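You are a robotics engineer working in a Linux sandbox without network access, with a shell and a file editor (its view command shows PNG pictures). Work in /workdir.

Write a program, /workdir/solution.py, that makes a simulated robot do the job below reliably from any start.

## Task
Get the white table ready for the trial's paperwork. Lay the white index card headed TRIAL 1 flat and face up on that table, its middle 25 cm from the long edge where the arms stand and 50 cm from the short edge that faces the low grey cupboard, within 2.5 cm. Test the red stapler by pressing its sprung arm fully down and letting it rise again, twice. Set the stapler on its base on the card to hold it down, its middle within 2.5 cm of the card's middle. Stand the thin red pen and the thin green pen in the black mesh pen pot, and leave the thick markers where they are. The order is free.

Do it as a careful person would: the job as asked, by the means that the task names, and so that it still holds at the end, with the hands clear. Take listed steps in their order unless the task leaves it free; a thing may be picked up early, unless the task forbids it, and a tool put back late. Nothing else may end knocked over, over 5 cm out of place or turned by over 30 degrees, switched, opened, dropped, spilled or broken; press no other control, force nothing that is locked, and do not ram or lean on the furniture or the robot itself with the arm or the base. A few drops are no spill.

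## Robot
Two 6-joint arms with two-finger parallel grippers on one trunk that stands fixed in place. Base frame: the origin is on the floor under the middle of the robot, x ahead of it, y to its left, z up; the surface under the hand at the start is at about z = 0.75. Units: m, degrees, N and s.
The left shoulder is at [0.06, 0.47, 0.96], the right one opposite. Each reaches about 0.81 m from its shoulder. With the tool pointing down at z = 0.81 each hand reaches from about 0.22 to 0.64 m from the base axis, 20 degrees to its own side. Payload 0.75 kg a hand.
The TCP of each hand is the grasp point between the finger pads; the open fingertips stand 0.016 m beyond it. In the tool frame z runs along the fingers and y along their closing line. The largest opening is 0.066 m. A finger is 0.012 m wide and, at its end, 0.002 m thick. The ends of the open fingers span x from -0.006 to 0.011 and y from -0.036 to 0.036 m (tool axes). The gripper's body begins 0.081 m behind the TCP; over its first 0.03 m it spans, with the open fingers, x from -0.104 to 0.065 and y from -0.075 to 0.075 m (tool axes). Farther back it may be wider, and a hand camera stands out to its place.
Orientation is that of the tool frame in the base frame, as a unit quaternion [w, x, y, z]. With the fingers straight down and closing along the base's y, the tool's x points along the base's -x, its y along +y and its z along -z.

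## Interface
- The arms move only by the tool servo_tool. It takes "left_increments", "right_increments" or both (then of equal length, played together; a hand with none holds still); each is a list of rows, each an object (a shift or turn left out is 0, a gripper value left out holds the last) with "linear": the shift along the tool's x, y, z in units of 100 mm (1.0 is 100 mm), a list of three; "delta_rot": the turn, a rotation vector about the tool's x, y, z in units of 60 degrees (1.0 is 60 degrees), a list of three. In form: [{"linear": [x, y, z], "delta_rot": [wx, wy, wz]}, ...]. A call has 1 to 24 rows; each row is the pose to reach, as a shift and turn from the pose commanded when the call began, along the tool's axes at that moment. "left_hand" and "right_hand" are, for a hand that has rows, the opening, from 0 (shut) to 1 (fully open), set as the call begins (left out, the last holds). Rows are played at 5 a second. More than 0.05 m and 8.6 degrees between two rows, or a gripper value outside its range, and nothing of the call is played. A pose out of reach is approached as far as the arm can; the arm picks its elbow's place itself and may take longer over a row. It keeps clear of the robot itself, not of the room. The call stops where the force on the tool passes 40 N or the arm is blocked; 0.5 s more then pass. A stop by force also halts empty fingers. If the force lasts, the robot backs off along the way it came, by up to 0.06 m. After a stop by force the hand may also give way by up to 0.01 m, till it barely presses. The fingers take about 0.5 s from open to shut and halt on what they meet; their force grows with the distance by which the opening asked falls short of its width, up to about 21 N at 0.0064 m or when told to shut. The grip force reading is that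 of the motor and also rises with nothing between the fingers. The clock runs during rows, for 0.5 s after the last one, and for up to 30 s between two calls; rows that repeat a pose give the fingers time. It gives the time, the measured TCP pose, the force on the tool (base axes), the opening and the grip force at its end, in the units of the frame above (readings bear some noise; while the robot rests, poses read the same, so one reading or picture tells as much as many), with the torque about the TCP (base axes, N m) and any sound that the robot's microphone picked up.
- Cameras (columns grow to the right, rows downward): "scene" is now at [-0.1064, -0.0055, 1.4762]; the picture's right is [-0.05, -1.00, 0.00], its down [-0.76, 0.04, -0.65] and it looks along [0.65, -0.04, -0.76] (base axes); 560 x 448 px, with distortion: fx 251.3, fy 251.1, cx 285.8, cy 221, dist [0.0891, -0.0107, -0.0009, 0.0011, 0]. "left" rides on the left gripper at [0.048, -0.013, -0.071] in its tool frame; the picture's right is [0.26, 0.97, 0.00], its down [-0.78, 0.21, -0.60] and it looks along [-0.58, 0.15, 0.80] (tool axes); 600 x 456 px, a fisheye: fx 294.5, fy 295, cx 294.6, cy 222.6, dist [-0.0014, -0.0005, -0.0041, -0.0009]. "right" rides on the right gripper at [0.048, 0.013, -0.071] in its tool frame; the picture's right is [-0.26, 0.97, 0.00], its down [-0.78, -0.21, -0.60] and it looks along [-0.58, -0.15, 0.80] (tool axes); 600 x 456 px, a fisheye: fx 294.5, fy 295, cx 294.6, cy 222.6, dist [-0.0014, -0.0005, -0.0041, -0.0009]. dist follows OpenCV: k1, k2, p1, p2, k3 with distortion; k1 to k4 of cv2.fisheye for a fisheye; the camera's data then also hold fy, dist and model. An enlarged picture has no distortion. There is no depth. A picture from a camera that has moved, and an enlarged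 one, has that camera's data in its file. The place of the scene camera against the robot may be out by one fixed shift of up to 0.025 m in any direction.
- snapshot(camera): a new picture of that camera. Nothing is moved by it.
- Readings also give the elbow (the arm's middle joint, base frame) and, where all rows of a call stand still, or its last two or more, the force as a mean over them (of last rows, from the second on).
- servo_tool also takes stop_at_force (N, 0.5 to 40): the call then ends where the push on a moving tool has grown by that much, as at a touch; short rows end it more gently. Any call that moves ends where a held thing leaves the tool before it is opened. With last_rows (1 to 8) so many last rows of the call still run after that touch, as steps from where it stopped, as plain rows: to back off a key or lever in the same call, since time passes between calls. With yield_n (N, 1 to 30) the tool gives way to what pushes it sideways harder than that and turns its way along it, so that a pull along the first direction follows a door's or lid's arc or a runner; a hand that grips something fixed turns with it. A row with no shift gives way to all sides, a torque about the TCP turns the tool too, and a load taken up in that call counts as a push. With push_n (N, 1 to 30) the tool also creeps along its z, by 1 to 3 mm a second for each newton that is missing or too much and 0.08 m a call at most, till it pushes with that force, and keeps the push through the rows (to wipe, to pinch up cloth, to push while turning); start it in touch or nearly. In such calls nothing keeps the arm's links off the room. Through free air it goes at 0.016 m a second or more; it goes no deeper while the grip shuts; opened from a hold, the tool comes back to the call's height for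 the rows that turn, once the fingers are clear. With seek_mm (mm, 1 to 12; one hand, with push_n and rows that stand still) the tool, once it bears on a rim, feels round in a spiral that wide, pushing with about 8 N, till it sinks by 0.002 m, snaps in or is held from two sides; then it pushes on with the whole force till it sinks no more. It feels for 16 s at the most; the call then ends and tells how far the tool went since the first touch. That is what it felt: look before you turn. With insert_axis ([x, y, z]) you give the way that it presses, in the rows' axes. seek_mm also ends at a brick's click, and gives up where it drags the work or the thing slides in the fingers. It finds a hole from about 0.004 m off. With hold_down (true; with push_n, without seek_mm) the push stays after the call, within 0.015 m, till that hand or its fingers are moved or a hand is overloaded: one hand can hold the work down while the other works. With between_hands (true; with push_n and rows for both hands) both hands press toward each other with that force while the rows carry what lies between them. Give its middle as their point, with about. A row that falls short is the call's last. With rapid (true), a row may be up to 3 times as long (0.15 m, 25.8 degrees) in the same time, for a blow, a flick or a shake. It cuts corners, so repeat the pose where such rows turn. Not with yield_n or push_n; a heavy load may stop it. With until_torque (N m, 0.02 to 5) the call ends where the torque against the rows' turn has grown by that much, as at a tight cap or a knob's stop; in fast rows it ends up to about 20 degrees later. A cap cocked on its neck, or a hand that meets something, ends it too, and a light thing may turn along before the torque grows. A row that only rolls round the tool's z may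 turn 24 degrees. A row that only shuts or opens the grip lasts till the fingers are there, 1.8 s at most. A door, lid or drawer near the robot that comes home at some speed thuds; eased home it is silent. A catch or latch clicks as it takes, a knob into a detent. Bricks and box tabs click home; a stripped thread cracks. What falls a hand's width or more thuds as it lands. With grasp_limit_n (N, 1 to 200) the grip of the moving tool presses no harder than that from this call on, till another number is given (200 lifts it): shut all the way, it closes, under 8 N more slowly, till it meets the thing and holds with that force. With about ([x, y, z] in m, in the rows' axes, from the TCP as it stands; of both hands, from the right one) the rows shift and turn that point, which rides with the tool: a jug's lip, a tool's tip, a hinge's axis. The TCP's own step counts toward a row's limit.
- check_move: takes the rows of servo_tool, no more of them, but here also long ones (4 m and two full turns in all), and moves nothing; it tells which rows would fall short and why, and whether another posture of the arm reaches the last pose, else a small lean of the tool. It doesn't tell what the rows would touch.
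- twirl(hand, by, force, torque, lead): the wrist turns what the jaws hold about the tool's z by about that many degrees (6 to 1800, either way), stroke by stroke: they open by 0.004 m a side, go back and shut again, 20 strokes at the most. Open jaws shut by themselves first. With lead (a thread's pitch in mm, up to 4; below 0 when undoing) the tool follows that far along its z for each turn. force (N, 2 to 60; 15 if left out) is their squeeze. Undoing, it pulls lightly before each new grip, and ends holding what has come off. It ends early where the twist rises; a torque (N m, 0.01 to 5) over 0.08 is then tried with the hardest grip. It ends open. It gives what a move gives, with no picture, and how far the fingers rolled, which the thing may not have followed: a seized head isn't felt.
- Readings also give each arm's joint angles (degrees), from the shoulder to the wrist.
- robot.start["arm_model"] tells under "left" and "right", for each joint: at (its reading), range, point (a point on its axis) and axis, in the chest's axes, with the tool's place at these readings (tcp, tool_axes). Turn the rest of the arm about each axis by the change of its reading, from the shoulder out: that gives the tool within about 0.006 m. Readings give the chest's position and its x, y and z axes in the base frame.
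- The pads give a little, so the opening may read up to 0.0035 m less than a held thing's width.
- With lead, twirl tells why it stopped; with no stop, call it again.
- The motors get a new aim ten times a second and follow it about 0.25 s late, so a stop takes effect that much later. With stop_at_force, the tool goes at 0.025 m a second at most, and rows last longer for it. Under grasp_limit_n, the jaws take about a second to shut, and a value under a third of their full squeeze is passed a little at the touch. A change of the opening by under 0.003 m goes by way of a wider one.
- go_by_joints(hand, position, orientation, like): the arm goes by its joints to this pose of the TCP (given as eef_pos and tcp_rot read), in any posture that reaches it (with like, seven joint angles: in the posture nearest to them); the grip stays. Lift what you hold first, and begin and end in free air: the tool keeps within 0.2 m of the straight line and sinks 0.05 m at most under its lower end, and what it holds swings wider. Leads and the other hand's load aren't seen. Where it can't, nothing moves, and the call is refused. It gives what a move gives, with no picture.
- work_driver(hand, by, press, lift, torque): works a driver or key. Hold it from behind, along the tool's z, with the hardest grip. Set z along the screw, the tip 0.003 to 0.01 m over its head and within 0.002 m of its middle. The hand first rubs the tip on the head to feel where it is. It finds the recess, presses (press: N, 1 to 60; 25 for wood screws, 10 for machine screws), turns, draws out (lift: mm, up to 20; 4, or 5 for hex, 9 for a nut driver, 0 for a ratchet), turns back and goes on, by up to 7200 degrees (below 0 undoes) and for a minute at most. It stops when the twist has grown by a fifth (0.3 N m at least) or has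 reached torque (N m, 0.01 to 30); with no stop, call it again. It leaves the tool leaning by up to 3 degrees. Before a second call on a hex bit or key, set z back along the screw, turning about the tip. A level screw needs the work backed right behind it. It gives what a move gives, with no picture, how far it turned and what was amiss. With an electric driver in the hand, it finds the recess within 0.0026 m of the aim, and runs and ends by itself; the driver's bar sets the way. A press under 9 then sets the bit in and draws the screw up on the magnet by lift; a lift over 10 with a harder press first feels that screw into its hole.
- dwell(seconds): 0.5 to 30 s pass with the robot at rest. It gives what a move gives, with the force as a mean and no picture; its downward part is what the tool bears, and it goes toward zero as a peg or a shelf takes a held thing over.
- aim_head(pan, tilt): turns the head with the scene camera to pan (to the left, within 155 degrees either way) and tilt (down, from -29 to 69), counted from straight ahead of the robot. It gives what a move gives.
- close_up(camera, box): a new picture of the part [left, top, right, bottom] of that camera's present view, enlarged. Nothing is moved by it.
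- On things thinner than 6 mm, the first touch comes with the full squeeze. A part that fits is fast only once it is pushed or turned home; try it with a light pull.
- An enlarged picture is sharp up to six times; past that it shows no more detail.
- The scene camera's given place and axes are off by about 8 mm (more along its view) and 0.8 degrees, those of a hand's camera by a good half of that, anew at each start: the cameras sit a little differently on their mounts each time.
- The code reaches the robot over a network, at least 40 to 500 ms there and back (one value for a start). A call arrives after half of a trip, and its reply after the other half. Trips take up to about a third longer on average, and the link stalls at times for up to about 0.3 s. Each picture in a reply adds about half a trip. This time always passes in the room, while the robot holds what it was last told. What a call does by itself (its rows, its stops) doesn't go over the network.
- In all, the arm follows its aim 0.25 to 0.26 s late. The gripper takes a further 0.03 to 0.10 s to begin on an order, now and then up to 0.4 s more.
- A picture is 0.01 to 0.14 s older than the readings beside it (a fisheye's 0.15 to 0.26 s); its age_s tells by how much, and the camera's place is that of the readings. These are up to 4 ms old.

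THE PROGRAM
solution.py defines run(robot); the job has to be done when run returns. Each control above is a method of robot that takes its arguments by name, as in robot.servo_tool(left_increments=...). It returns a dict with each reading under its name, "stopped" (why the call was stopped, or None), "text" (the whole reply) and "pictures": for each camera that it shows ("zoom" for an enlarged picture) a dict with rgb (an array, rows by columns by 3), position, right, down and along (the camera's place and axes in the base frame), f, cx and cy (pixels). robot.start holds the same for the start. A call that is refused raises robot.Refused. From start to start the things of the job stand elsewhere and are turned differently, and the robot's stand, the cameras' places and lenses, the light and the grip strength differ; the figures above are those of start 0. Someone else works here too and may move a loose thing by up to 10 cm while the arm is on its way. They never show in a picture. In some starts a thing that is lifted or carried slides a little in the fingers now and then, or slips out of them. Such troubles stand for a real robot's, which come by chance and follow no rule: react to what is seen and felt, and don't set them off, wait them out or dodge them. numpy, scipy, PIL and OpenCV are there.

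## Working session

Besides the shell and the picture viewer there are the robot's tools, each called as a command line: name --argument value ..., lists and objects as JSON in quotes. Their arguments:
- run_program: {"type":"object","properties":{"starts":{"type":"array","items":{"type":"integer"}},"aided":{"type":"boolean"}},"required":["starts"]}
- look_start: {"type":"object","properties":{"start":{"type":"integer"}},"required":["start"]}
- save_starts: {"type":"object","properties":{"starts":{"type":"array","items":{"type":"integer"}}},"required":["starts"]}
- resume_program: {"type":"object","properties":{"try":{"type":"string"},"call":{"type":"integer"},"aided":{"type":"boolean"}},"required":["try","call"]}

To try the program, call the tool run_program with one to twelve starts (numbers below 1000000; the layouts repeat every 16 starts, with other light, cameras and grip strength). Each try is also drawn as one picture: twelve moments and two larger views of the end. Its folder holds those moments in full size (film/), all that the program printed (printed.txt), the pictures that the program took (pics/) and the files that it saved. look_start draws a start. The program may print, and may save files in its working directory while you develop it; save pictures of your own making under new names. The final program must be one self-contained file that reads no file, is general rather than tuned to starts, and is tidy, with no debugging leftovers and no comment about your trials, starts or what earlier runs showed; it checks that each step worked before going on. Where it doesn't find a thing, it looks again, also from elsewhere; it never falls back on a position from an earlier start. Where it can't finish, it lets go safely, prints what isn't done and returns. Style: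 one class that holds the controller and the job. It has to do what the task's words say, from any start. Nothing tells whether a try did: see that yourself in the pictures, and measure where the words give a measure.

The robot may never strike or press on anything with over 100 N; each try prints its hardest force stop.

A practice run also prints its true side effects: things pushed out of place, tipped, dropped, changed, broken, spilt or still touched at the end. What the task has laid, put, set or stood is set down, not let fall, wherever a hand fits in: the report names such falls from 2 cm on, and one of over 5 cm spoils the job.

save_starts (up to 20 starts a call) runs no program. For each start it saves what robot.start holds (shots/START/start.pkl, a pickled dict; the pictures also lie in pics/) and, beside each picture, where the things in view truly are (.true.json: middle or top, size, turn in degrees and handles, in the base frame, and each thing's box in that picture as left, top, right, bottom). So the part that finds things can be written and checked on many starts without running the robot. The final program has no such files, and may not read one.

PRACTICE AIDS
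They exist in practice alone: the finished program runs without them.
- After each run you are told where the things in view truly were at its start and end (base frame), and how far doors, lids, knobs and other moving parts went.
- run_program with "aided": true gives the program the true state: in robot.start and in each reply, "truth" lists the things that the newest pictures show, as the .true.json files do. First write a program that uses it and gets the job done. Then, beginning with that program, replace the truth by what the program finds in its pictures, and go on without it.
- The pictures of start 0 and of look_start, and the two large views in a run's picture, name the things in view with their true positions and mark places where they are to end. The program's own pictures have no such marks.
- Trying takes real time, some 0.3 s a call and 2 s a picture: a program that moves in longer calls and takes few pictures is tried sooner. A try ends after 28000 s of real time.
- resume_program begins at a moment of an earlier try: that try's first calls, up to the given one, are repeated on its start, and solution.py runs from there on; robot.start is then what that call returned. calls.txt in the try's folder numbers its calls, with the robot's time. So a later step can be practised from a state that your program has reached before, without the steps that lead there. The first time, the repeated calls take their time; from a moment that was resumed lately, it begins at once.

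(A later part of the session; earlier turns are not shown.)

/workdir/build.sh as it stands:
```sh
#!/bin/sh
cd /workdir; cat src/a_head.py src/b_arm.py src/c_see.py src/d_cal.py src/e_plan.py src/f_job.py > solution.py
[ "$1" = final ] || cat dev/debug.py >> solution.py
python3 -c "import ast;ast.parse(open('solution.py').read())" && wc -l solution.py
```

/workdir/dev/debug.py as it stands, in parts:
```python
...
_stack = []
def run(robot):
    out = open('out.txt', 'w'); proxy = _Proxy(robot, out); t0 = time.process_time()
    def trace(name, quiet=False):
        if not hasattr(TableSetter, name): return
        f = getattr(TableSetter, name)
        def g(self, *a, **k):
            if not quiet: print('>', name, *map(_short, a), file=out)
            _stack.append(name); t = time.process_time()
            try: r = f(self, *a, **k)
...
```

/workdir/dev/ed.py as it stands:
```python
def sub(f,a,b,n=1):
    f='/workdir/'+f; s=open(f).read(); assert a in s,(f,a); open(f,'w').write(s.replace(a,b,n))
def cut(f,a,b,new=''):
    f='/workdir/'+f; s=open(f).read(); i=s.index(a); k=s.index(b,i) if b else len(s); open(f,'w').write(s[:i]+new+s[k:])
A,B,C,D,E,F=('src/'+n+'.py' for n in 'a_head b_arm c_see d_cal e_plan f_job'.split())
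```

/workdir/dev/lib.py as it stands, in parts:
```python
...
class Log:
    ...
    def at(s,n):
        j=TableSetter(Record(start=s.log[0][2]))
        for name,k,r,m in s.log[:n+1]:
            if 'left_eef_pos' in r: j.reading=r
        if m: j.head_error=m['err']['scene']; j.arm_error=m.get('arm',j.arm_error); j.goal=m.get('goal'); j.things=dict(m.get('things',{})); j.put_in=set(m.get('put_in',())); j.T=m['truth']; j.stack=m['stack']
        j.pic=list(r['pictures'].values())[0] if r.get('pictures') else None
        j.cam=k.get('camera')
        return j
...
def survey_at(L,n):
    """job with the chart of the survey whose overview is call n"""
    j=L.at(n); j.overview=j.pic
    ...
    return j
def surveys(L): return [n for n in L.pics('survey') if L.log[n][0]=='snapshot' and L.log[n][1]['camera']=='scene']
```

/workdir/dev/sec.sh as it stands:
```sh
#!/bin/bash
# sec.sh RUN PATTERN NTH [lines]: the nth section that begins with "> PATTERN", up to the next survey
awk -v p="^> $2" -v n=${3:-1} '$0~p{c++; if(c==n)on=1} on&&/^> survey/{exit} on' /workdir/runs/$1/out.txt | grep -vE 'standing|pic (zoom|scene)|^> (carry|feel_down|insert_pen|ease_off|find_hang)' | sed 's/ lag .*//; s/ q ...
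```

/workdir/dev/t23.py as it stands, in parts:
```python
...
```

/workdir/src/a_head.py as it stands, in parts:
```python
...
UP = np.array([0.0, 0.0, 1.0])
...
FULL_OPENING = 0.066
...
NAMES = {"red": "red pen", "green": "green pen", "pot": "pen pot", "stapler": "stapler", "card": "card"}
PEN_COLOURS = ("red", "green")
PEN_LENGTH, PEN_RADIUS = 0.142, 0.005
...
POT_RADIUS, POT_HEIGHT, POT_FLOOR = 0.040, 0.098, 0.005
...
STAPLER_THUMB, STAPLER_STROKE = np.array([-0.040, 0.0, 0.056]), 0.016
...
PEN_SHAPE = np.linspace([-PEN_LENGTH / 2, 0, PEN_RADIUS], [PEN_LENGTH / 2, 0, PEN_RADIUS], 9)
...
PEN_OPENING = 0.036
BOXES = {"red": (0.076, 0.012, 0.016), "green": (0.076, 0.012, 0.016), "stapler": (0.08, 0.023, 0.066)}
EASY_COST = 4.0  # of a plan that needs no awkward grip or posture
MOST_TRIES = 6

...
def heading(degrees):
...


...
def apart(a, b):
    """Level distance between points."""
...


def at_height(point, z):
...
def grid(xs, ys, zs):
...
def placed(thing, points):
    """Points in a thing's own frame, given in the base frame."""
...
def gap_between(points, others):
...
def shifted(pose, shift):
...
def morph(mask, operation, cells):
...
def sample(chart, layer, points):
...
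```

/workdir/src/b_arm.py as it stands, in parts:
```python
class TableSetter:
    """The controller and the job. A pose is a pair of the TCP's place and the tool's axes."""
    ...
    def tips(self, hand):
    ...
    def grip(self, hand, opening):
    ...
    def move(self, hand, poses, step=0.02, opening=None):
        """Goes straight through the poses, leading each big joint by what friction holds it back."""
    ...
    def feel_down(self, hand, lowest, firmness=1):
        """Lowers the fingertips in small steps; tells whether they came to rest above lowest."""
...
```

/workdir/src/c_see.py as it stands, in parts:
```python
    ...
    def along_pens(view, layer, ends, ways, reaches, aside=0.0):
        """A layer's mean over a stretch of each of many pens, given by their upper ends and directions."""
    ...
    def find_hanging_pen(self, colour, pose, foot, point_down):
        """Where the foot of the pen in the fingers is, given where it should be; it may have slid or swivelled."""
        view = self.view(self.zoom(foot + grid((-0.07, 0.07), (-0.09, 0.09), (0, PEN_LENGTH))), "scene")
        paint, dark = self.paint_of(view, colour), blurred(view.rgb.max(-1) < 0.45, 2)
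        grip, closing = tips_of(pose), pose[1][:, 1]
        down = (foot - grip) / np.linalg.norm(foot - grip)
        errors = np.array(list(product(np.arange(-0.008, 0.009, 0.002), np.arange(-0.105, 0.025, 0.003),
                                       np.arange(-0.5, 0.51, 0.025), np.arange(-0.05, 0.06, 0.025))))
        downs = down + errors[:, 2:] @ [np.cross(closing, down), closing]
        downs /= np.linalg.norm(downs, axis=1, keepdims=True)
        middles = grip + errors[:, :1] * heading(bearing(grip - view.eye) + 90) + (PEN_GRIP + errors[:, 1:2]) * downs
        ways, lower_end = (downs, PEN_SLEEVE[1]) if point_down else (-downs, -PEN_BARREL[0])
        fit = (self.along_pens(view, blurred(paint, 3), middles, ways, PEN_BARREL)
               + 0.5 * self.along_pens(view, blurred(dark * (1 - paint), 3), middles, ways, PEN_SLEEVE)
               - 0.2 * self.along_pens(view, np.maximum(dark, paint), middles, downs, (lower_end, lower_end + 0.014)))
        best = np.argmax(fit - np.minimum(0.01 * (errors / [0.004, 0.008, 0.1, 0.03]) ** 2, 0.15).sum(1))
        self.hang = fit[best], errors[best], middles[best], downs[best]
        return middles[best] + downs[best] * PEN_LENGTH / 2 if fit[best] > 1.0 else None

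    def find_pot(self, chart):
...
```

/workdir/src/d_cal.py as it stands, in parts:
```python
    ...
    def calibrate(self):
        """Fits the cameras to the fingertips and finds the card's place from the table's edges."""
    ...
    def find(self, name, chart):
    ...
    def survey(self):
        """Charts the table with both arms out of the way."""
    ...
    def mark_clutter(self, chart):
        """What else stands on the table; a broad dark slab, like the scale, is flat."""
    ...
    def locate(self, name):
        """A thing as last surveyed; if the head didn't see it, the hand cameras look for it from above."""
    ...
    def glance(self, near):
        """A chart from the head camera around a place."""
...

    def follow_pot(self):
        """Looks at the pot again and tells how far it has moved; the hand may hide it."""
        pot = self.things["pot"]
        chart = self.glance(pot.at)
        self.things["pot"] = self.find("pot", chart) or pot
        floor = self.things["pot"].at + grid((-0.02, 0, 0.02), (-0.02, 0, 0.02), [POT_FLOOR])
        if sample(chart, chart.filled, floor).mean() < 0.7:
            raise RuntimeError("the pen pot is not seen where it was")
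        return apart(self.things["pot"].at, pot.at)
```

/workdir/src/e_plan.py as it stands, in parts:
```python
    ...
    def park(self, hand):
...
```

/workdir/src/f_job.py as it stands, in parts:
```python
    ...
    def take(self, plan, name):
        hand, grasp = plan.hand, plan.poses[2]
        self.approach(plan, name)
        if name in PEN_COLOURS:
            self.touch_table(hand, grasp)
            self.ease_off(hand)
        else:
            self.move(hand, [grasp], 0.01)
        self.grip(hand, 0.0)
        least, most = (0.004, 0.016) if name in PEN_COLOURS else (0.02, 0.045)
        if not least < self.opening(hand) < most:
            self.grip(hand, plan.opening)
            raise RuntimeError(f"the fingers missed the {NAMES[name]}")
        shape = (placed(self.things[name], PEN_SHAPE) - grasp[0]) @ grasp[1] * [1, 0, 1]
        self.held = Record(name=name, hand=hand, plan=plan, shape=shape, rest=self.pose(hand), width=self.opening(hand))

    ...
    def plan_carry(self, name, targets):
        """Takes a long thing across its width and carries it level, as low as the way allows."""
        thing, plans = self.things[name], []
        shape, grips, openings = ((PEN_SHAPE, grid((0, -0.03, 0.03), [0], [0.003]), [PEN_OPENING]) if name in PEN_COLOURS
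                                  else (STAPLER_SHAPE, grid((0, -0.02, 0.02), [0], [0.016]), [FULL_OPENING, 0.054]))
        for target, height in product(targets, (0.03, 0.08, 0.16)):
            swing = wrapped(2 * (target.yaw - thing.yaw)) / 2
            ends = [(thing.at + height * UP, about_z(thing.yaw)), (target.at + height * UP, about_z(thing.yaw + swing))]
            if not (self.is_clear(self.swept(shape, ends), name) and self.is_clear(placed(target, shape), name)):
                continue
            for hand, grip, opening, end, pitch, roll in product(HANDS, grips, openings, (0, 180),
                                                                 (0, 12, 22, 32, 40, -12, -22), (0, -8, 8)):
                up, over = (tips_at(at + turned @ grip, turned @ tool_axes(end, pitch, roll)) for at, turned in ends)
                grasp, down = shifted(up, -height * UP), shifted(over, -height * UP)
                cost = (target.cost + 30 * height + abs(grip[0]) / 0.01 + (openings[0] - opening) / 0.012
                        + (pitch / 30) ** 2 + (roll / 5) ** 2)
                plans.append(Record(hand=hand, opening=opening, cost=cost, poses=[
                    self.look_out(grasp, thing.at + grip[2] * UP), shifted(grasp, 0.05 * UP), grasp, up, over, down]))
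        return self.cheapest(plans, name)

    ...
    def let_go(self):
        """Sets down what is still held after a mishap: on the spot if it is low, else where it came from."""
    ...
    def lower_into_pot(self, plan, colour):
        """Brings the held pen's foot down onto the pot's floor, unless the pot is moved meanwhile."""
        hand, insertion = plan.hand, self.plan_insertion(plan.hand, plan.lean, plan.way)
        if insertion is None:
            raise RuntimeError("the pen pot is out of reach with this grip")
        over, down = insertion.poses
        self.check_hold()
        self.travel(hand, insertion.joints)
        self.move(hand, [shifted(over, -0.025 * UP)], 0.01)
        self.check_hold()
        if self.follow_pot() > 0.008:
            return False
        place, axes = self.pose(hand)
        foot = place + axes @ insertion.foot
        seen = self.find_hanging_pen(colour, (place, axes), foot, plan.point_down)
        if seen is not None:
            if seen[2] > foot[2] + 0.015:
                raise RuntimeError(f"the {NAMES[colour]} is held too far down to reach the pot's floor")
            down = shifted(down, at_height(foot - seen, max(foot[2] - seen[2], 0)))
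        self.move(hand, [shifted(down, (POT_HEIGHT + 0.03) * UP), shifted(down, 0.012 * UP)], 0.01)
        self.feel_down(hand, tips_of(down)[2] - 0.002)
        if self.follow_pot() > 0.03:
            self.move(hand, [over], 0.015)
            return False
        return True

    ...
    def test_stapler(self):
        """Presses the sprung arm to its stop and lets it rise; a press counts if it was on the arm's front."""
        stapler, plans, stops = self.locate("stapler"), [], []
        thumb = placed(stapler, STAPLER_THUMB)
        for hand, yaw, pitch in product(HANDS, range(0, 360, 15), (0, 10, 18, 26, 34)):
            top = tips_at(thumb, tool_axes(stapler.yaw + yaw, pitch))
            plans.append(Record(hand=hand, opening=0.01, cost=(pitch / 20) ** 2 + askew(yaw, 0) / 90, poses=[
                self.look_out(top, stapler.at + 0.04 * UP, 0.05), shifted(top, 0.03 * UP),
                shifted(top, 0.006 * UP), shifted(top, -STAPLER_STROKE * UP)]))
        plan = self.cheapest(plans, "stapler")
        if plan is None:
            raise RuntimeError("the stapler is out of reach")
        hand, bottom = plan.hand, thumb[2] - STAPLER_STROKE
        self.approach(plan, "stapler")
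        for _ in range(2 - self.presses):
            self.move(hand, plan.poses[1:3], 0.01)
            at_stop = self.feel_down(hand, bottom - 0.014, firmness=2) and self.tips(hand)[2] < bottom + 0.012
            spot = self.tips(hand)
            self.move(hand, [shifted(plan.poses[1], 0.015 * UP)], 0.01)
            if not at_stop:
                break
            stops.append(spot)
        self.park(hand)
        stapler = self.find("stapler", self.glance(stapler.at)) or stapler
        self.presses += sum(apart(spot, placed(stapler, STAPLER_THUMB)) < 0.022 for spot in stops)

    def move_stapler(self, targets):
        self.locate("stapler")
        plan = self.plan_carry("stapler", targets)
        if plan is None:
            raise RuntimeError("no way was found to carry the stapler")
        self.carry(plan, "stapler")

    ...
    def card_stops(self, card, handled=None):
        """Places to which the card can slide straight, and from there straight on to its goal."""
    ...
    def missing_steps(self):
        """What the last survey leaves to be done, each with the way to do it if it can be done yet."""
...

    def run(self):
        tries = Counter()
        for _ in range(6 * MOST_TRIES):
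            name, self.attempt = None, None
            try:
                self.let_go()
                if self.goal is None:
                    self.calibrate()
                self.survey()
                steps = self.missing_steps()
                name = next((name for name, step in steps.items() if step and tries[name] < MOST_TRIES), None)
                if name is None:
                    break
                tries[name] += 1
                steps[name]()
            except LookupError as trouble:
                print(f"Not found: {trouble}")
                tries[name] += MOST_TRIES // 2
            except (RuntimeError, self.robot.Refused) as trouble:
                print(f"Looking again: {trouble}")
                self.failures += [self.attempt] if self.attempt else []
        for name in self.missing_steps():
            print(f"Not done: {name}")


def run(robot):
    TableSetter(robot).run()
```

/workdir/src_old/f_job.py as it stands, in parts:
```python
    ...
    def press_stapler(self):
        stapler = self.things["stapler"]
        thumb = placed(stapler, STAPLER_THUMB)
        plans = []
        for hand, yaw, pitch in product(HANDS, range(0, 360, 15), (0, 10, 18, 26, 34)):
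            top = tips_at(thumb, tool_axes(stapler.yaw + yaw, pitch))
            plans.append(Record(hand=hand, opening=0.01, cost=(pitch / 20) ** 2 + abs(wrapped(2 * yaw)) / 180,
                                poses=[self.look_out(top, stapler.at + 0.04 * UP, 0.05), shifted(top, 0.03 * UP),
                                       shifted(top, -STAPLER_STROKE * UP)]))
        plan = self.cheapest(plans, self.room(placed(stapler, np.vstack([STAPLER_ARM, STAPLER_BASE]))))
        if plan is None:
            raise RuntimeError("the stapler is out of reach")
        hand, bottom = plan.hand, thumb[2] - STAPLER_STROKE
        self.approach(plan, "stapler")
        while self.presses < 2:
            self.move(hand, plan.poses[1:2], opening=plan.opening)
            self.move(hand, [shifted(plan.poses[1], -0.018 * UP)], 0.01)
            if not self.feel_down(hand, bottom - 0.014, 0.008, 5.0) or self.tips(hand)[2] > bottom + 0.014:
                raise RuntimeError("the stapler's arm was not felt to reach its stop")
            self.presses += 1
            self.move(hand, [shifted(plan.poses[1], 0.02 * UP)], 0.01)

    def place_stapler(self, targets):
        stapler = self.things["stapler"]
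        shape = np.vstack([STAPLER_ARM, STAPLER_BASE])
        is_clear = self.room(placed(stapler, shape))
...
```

View /workdir/dev/a.png

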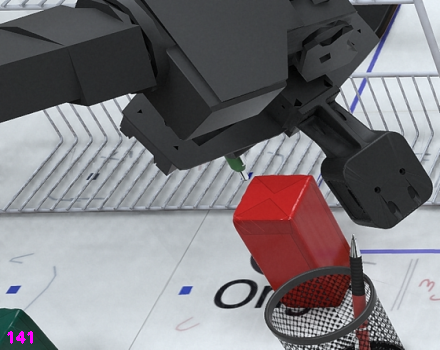

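```bash
cd /workdir && cat > /tmp/e6.py <<'E'
exec(open('/workdir/dev/ed.py').read())
sub(C,'np.arange(-0.105, 0.025, 0.003)','np.arange(-0.03, 0.031, 0.003)')
sub(C,'''        return middles[best] + downs[best] * PEN_LENGTH / 2 if fit[best] > 1.0 else None
''','''        if fit[best] > 1.0:
            return middles[best] + downs[best] * PEN_LENGTH / 2
        likely = (abs(errors[:, 1:3]) < (0.002, 0.11)).all(1)
        hidden = self.along_pens(view, np.maximum(dark, paint), middles[likely], downs[likely], (0.02, 0.05)).max() > 0.6
        return foot if hidden else None
''')
sub(C,'''given where it should be; it may have slid or swivelled."""''','''since it may have slid or swivelled.

        Where the hand hides it, this is the given place at which it should be.
        """''')
cut(F,'''        if seen is not None:
            if seen[2]''','''        self.move(hand, [shifted(down, (POT_HEIGHT''','''        if seen is None or seen[2] > foot[2] + 0.015:
            raise RuntimeError(f"the {NAMES[colour]} does not hang in the fingers as it should")
        down = shifted(down, at_height(foot - seen, max(foot[2] - seen[2], 0)))
''')
cut(D,'''    def follow_pot(self):''',None,'''    def check_in_place(self, name, chart=None):
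        """The hand may hide a thing, but where the bare table shows in its place, it has been moved."""
        thing = self.things[name]
        chart = chart or self.glance(thing.at)
        if sample(chart, morph(chart.filled, cv2.MORPH_DILATE, 9), placed(thing, CORES[name])).mean() < 0.8:
            raise RuntimeError(f"the {NAMES[name]} has been moved")

    def follow_pot(self):
        """Looks at the pot again and tells how far it has moved."""
        pot = self.things["pot"]
        chart = self.glance(pot.at)
        self.things["pot"] = self.find("pot", chart) or pot
        self.check_in_place("pot", chart)
        return apart(self.things["pot"].at, pot.at)
''')
sub(A,'''EASY_COST =''','''CORES = {"red": PEN_SHAPE[1:-1], "green": PEN_SHAPE[1:-1], "stapler": np.linspace([-0.06, 0, 0.04], [0.06, 0, 0.04], 7),
         "pot": np.array(list(product((-0.02, 0, 0.02), (-0.02, 0, 0.02), [POT_FLOOR])))}
EASY_COST =''')
sub(F,'''            self.move(hand, [grasp], 0.01)
        self.grip(hand, 0.0)
''','''            self.check_in_place(name)
            self.move(hand, [grasp], 0.01)
        self.check_in_place(name)
        self.grip(hand, 0.0)
''')
cut(F,'''        for _ in range(2 - self.presses):''','''    def move_stapler''','''        while self.presses < 2:
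            self.move(hand, plan.poses[1:3], 0.01)
            self.check_in_place("stapler")
            at_stop = self.feel_down(hand, bottom - 0.014, firmness=2) and self.tips(hand)[2] < bottom + 0.012
            self.move(hand, [shifted(plan.poses[1], 0.015 * UP)], 0.01)
            self.check_in_place("stapler")
            if not at_stop:
                raise RuntimeError("the stapler's arm did not come down to its stop")
            self.presses += 1

''')
sub(F,'''stapler, plans, stops = self.locate("stapler"), [], []''','''stapler, plans = self.locate("stapler"), []''')
sub(F,'''"""Presses the sprung arm to its stop and lets it rise; a press counts if it was on the arm's front."""''','''"""Presses the front of the sprung arm down to its stop and lets it rise, twice."""''')
E
python3 /tmp/e6.py; python3 dev/t23.py '014_start28' '013_start21' 012_start11 | sed 's/  */ /g' | cut -c1-150; dev/sec.sh 014_start30 test_stapler 1 60 | grep -v 'move err' | tail -32 | cut -c1-90 | paste - - | cut -c1-170
```

```text
014_start28 42 0 tilt 90 1.30 [ 0.002 -0. -0.025 -0.025] foot [2. 4. 0.] T-plan [2. 2. 2.] T-seen [ 2. -0. 2.]
014_start28 42 0 tilt 90 0.63 [ 0. -0.003 0.05 0. ] foot None T-plan [ 3. -2. 72.] T-seen [ 2. -4. 69.]
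013_start21 15 0 tilt 90 0.50 [-0.002 0.006 -0.025 0.025] foot [0. 0. 0.] T-plan [-3. -2. -2.] T-seen [-3. 2. 4.]
013_start21 42 0 tilt 81 0.89 [-0.002 -0.003 -0.05 0. ] foot [0. 0. 0.] T-plan [-0. -1. 1.] T-seen [ 0. 2. -3.]
012_start11 15 0 tilt 89 0.28 [0. 0.003 0. 0. ] foot [0. 0. 0.] T-plan [-1. -5. 2.] T-seen [-1. -5. 5.]
012_start11 42 1 tilt 89 1.22 [ 0. 0.009 -0.05 -0.025] foot [-2. 7. -9.] T-plan [-2. 1. -3.] T-seen [-1. -2. 6.]
 #193 284s nudge r [ 430.9 -146.9 797.1] F [1.5, 2.0, 10.1] w 0.0091	 ~ arm 7.4
 #194 285s nudge r [ 430.6 -147. 795.1] F [1.9, 2.3, 10.4] w 0.0091 q heard: thud	 ~ arm 8.7
 #195 286s nudge r [ 430.7 -146.8 794.5] F [-1.2, -0.1, 14.5] w 0.0091	 #196 287s nudge r [ 430.9 -146.7 794.4] F [-3.7, -2.0, 17.5] w 0.0091
< feel_down True 0.0s	 #197 290s move r [ 435.5 -146.6 852.2] F [-3.2, -1.8, -9.3] w 0.0091
 ~ arm -0.0	 #198 292s move r [ 435.5 -147.5 811.8] F [2.7, 4.4, 5.7] w 0.0091
 #199 293s nudge r [ 435.5 -147.5 809. ] F [3.3, 3.1, 6.4] w 0.0091	 #200 294s nudge r [ 435.1 -147.3 807.4] F [2.8, 3.6, 6.9] w 0.0091
 ~ arm 1.1	 #201 295s nudge r [ 434.3 -147.4 804.7] F [-0.9, 2.4, 7.9] w 0.0095
 ~ arm 2.8	 #202 296s nudge r [ 434.1 -147. 802.5] F [1.4, 3.9, 9.2] w 0.0091
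 ~ arm 4.2	 #203 297s nudge r [ 433.9 -146.8 800.4] F [0.8, 3.0, 9.2] w 0.0091
 ~ arm 5.5	 #204 298s nudge r [ 434.2 -146.5 798. ] F [0.8, 1.7, 9.2] w 0.0091
 ~ arm 7.1	 #205 299s nudge r [ 433.7 -146.5 795.1] F [-0.3, 2.6, 10.8] w 0.0091 q heard: thud
 ~ arm 8.9	 #206 301s nudge r [ 433.9 -146.3 794.8] F [-2.5, 0.6, 15.4] w 0.0091
 #207 302s nudge r [ 434.2 -146.2 794.7] F [-4.7, -2.5, 19.0] w 0.0091	< feel_down True 0.0s
 #208 304s move r [ 434.7 -147.7 852.7] F [-3.0, -2.5, -8.4] w 0.0091	 ~ arm -0.0
 ~ stapler [0.472, -0.149, 0.766] 0.0 tilt 0 [0.75, 0.782]	 #209 306s move r [ 434.4 -148.4 943.1] F [-2.2, -1.6, -9.2] w 0.0091
 #210 308s swing r [ 253.9 -472.6 1126.5] F [10.4, 1.2, 9.2] w 0.0091 q [ 0 -34 105 0 100 	 find stapler test_stapler eye 1.46 {at=[ 0.475 -0.146 0.75 ] yaw=0.239 score=0
```

```bash
cd /workdir && cat > /tmp/e7.py <<'E'
exec(open('/workdir/dev/ed.py').read())
cut(F,'''        while self.presses < 2:''','''    def move_stapler''','''        self.check_in_place("stapler")
        for _ in range(2 - self.presses):
            self.move(hand, plan.poses[1:3], 0.01)
            at_stop = self.feel_down(hand, bottom - 0.014, firmness=2) and self.tips(hand)[2] < bottom + 0.012
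            spot = self.tips(hand)
            self.move(hand, [shifted(plan.poses[1], 0.015 * UP)], 0.01)
            if not at_stop:
                break
            stops.append(spot)
        self.park(hand)
        stapler = self.find("stapler", self.glance(stapler.at)) or stapler
        self.presses += sum(apart(spot, placed(stapler, STAPLER_THUMB)) < 0.022 for spot in stops)

''')
sub(F,'''stapler, plans = self.locate("stapler"), []''','''stapler, plans, stops = self.locate("stapler"), [], []''')
sub(F,'''"""Presses the front of the sprung arm down to its stop and lets it rise, twice."""''','''"""Presses the sprung arm to its stop and lets it rise; a press counts if it was on the arm's front."""''')
E
python3 /tmp/e7.py; python3 - <<'E'
import re,glob
for f in sorted(glob.glob('/workdir/runs/01[234]_*/out.txt')):
    T=open(f).read()
    for sec in T.split('> test_stapler')[1:]:
        sec=sec.split('> survey')[0]; o=[]
        for part in sec.split('> feel_down')[1:]:
            part=part.split('< feel_down')[0]; m=re.findall(r'tips \[(.*?)\] F \[(.*?)\]',part)[-1]; o.append(f"{float(m[0].split()[2])-790:.0f}/{eval(m[1])[2]:.0f}")
        print(*o,end=' | ')
print()
for f in sorted(glob.glob('/workdir/runs/01[234]_*/out.txt')):
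    T=open(f).read(); o=[]
    for part in T.split('> feel_down')[1:]:
        part=part.split('< feel_down')[0]
        if '0.735' not in part.split('\n')[0]: continue
        m=re.findall(r'tips \[(.*?)\] F \[(.*?)\]',part)[-1]; o.append(f"{float(m[0].split()[2])-750:.0f}")
    print(*o,end=' | ')
E
```

```text
4/18 4/20 | 3/20 4/16 | 3/19 3/21 | 4/19 4/18 | 3/20 3/18 | 4/17 4/19 | 4/17 4/16 | 5/18 4/18 | 4/17 4/18 | 3/16 3/17 | 5/19 4/17 | 3/19 4/19 | 4/16 4/17 | 6/17 5/16 | 4/20 4/18 | 4/18 4/17 | 4/17 4/18 | 4/19 5/20 | 4/18 4/17 | 4/17 4/17 | 4/19 4/18 | 4/19 4/20 | 4/18 4/17 | 4/18 5/19 | 4/17 3/18 | 
1 1 6 5 4 4 | 3 4 4 4 4 | 2 4 0 5 4 | 2 0 1 4 | 2 0 3 3 | 2 1 3 6 5 | 4 3 3 | 3 5 4 | 3 -0 2 4 3 | 4 -0 1 2 2 | 3 4 6 4 | 10 -0 0 3 3 | 2 0 3 6 4 2 | 4 1 3 3 | 3 3 3 | 0 0 3 3 2 | 2 0 4 5 5 | 3 5 6 5 | 3 0 1 3 | 1 0 1 6 5 2 | 3 1 2 2 5 5 | 3 2 3 3 | 7 1 4 4 | 1 1 1 4 | 2 1 2 3 3 | 
```

```bash
cd /workdir && nproc && cat > dev/mc.py <<'E'
exec(open('/workdir/dev/lib.py').read())
import copy,os
from multiprocessing import Pool
cv2.setNumThreads(1)
class Stop(Exception): pass
def fake(self,plan,name): self.plan=plan; raise Stop
TableSetter.approach=fake
RUNS={int(d.split('start')[1])%16:os.path.basename(d) for d in sorted(glob.glob('/workdir/runs/01[34]_*'))}
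def foot(name,t):
    if name=='pot': return placed(t,[.04*heading(a) for a in range(0,360,20)]+[[0,0,0]])
    if name=='card': return placed(t,grid(np.linspace(-.038,.038,6),np.linspace(-.063,.063,10),[0]))
    return placed(t,grid(np.linspace(-.072,.072,12),(-.019,0,.019) if name=='stapler' else (-.005,.005),[0]))
def go(j,f,*a):
    try: f(*a)
    except Stop: return j.plan
    except RuntimeError as e: return str(e)
def one(k):
    L=Log(RUNS[k]); j=survey_at(L,surveys(L)[0]); j.mark_clutter(j.table); base=j.things; rng=np.random.default_rng(k); out=[]
    for name in sys.argv[2:]:
        for _ in range(int(sys.argv[1])):
            while True:
                j.things=copy.deepcopy(base); t=j.things[name]; t.at=t.at+rng.uniform(.06,.1)*heading(rng.uniform(0,360)); P=foot(name,t)
                if name!='red' and name!='pot': j.things['red']=None
                if name in('stapler','card'): j.things['green']=None
                if P[:,0].min()>.2 and sample(j.table,j.table.clutter,P).max()<.5 and all(gap_between(P,foot(n,o))>.015 for n,o in j.things.items() if n!=name and o): break
            j.put_in={c for c in PEN_COLOURS if j.things[c] is None}; t0=time.time()
            if name in PEN_COLOURS: R=[go(j,j.pot_pen,name)]
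            elif name=='pot': R=[go(j,j.pot_pen,'red')]
            else:
                R=[go(j,j.test_stapler),go(j,j.slide_card)]
                if name=='stapler' and j.card_stops(j.things['card']): j.things['card'].at=j.goal; R.append(go(j,j.weigh_card_down))
            out.append((k,name,t.at[:2].round(3),round(t.yaw),[r for r in R if isinstance(r,str)],max([r.cost for r in R if not isinstance(r,str)],default=0),time.time()-t0,{n:round(gap_between(P,foot(n,o))*1000) for n,o in j.things.items() if n!=name and n!='card' and o and gap_between(P,foot(n,o))<.06}))
    return out
with Pool(4) as p: R=sum(p.map(one,sorted(RUNS)),[])
for name in sys.argv[2:]:
    Q=[r for r in R if r[1]==name]; print(name,'fail',sum(bool(r[4]) for r in Q),'of',len(Q),'cost>10',sum(r[5]>10 for r in Q),'tmax',round(max(r[6] for r in Q)))
    for r in Q:
        if r[4]: print('  ',r[0],r[2],r[3],[x[-22:] for x in r[4]],r[7])
E
export OMP_NUM_THREADS=1 OPENBLAS_NUM_THREADS=1; time python3 dev/mc.py 8 red green stapler pot card
```

```text
2
red fail 4 of 128 cost>10 2 tmax 37
   13 [ 0.611 -0.046] -100 ['the red pen to the pot'] {'stapler': 37}
   13 [ 0.622 -0.057] -100 ['the red pen to the pot'] {'stapler': 43}
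   13 [0.586 0.007] -100 ['the red pen to the pot'] {'pot': 39}
   13 [ 0.616 -0.052] -100 ['the red pen to the pot'] {'stapler': 38}
green fail 0 of 128 cost>10 0 tmax 5
stapler fail 3 of 128 cost>10 7 tmax 18
   1 [ 0.649 -0.05 ] 0 ['d to carry the stapler'] {}
   5 [ 0.664 -0.05 ] 1 ['tapler is out of reach', 'd to carry the stapler'] {}
   11 [ 0.563 -0.245] 0 ['d to carry the stapler'] {}
pot fail 7 of 128 cost>10 0 tmax 12
   1 [0.598 0.27 ] 0 ['the red pen to the pot'] {'red': 41}
   5 [0.671 0.368] 0 ['en pot is out of reach'] {}
   5 [0.695 0.272] 0 ['en pot is out of reach'] {}
   5 [0.669 0.37 ] 0 ['en pot is out of reach'] {}
   5 [0.687 0.326] 0 ['en pot is out of reach'] {}
   8 [0.481 0.171] 0 ['the red pen to the pot'] {'red': 20}
   14 [0.587 0.317] 0 ['the red pen to the pot'] {'red': 22}
card fail 0 of 128 cost>10 0 tmax 3
real	6m9.406s
user	11m56.545s
sys	0m3.921s
```

```bash
cd /workdir && cat > dev/t27.py <<'E'
import re,sys,glob,numpy as np
for f in sorted(sum((glob.glob(f'/workdir/runs/{a}/out.txt') for a in sys.argv[1:]),[])):
    L=open(f).read().split('\n'); pos={}; last=None; w=.066; mv={}; sec=''
    for l in L:
        m=re.match(r'   #(\d+) (\d+)s (\w+) (\w) tips \[(.*?)\].* w (\S+)',l)
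        if m: last=m; w=float(m[6])
        m=re.match(r'> (pot_pen|test_stapler|slide_card|weigh_card_down|clear_way)',l)
        if m: sec=m[1]
        m=re.match(r' +~ (\w+) \[(.*?)\] (\S+)',l)
        if m:
            p=np.array(eval(m[2])); n=m[1]
            if n in pos and last and np.linalg.norm(p-pos[n][0])>.012 and abs(p[2]-pos[n][0][2])<.004 and p[2]<.8:
                held=(n in('red','green') and .004<w<.016) or (n=='stapler' and .02<w<.045 and sec[0] in 'wc') or (n=='card' and last[3]=='nudge')
                if not held: mv.setdefault(n,[pos[n]]).append((p,m[3]))
            pos[n]=p,m[3]
    for n,v in mv.items(): print(f.split('/')[-2],n,v[0][0][:2],v[0][1],'->',v[-1][0][:2],v[-1][1],f'r {np.hypot(*v[0][0][:2]):.3f} {np.hypot(*v[-1][0][:2]):.3f}')
E
python3 dev/t27.py '009_*' '01[0234]_*'
```

```text
009_start0 stapler [ 0.52  -0.118] 0.0 -> [ 0.574 -0.088] 5.0 r 0.533 0.581
009_start2 green [ 0.302 -0.235] 56.0 -> [ 0.396 -0.21 ] 53.0 r 0.383 0.448
010_start0 stapler [ 0.516 -0.121] 0.0 -> [ 0.555 -0.074] 11.0 r 0.530 0.560
010_start4 green [ 0.357 -0.154] 54.0 -> [ 0.288 -0.181] 51.0 r 0.389 0.340
010_start5 stapler [ 0.63  -0.137] 0.0 -> [ 0.641 -0.083] 18.0 r 0.645 0.646
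010_start6 red [0.562 0.117] 108.0 -> [0.542 0.073] 114.0 r 0.574 0.547
010_start7 red [0.4  0.25] -46.0 -> [0.46  0.281] -48.0 r 0.472 0.539
010_start8 pot [0.466 0.242] -3.0 -> [0.48  0.101] 54.0 r 0.525 0.491
010_start9 green [ 0.27  -0.131] -74.0 -> [ 0.279 -0.189] -74.0 r 0.300 0.337
012_start11 green [ 0.326 -0.023] -129.0 -> [ 0.313 -0.114] -129.0 r 0.327 0.333
012_start12 red [0.591 0.176] -151.0 -> [0.53  0.166] -151.0 r 0.617 0.555
012_start14 green [ 0.292 -0.085] 132.0 -> [0.318 0.   ] 126.0 r 0.304 0.318
013_start16 green [ 0.286 -0.001] -71.0 -> [ 0.235 -0.034] -80.0 r 0.286 0.237
013_start19 red [0.396 0.205] 128.0 -> [0.419 0.14 ] 127.0 r 0.446 0.442
013_start20 green [ 0.357 -0.154] 54.0 -> [ 0.378 -0.078] 51.0 r 0.389 0.386
013_start20 card [0.418 0.008] 90.0 -> [0.404 0.026] 90.0 r 0.418 0.405
013_start21 red [0.616 0.185] 156.0 -> [0.517 0.175] 155.0 r 0.643 0.546
014_start18 green [ 0.329 -0.021] 57.0 -> [ 0.407 -0.044] 66.0 r 0.330 0.409
014_start24 red [0.549 0.09 ] -84.0 -> [0.463 0.095] -83.0 r 0.556 0.473
014_start26 red [0.351 0.143] 149.0 -> [0.354 0.236] 127.0 r 0.379 0.425
014_start27 green [ 0.275 -0.316] 170.0 -> [ 0.332 -0.267] 172.0 r 0.419 0.426
014_start28 green [ 0.355 -0.197] 81.0 -> [ 0.373 -0.128] 81.0 r 0.406 0.394
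```

```bash
cd /workdir && cat > /tmp/e8.py <<'E'
exec(open('/workdir/dev/ed.py').read())
cut(F,'''    def run(self):''','''def run(robot):''','''    def run(self):
        """A step that doesn't come off in three tries lets the others go first, which may make room for it."""
        tries = Counter()
        for _ in range(6 * MOST_TRIES):
            name, self.attempt = None, None
            try:
                self.let_go()
                if self.goal is None:
                    self.calibrate()
                self.survey()
                steps = {name: step for name, step in self.missing_steps().items() if step and tries[name] < MOST_TRIES}
                if not steps:
                    break
                name = min(steps, key=lambda name: tries[name] // 3)
                tries[name] += 1
                steps[name]()
            except LookupError as trouble:
                print(f"Not found: {trouble}")
                tries[name] += MOST_TRIES // 2
            except (RuntimeError, self.robot.Refused) as trouble:
                print(f"Looking again: {trouble}")
                self.failures += [self.attempt] if self.attempt else []
        for name in self.missing_steps():
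            print(f"Not done: {name}")


''')
sub(A,'MOST_TRIES = 6','MOST_TRIES = 8')
sub(F,'[FULL_OPENING, 0.054]','[FULL_OPENING, 0.056, 0.048]')
sub(F,'grid((0, -0.03, 0.03), [0], [0.003]), [PEN_OPENING])','grid((0, -0.025, 0.025, -0.045, 0.045), [0], [0.003]), [PEN_OPENING, 0.024])')
sub(F,'(openings[0] - opening) / 0.012','((openings[0] - opening) / 0.008) ** 2')
E
python3 /tmp/e8.py; sed -i 's/ follow_pot / follow_pot check_in_place /' dev/debug.py; ./build.sh
```

```text
1485 solution.py
```

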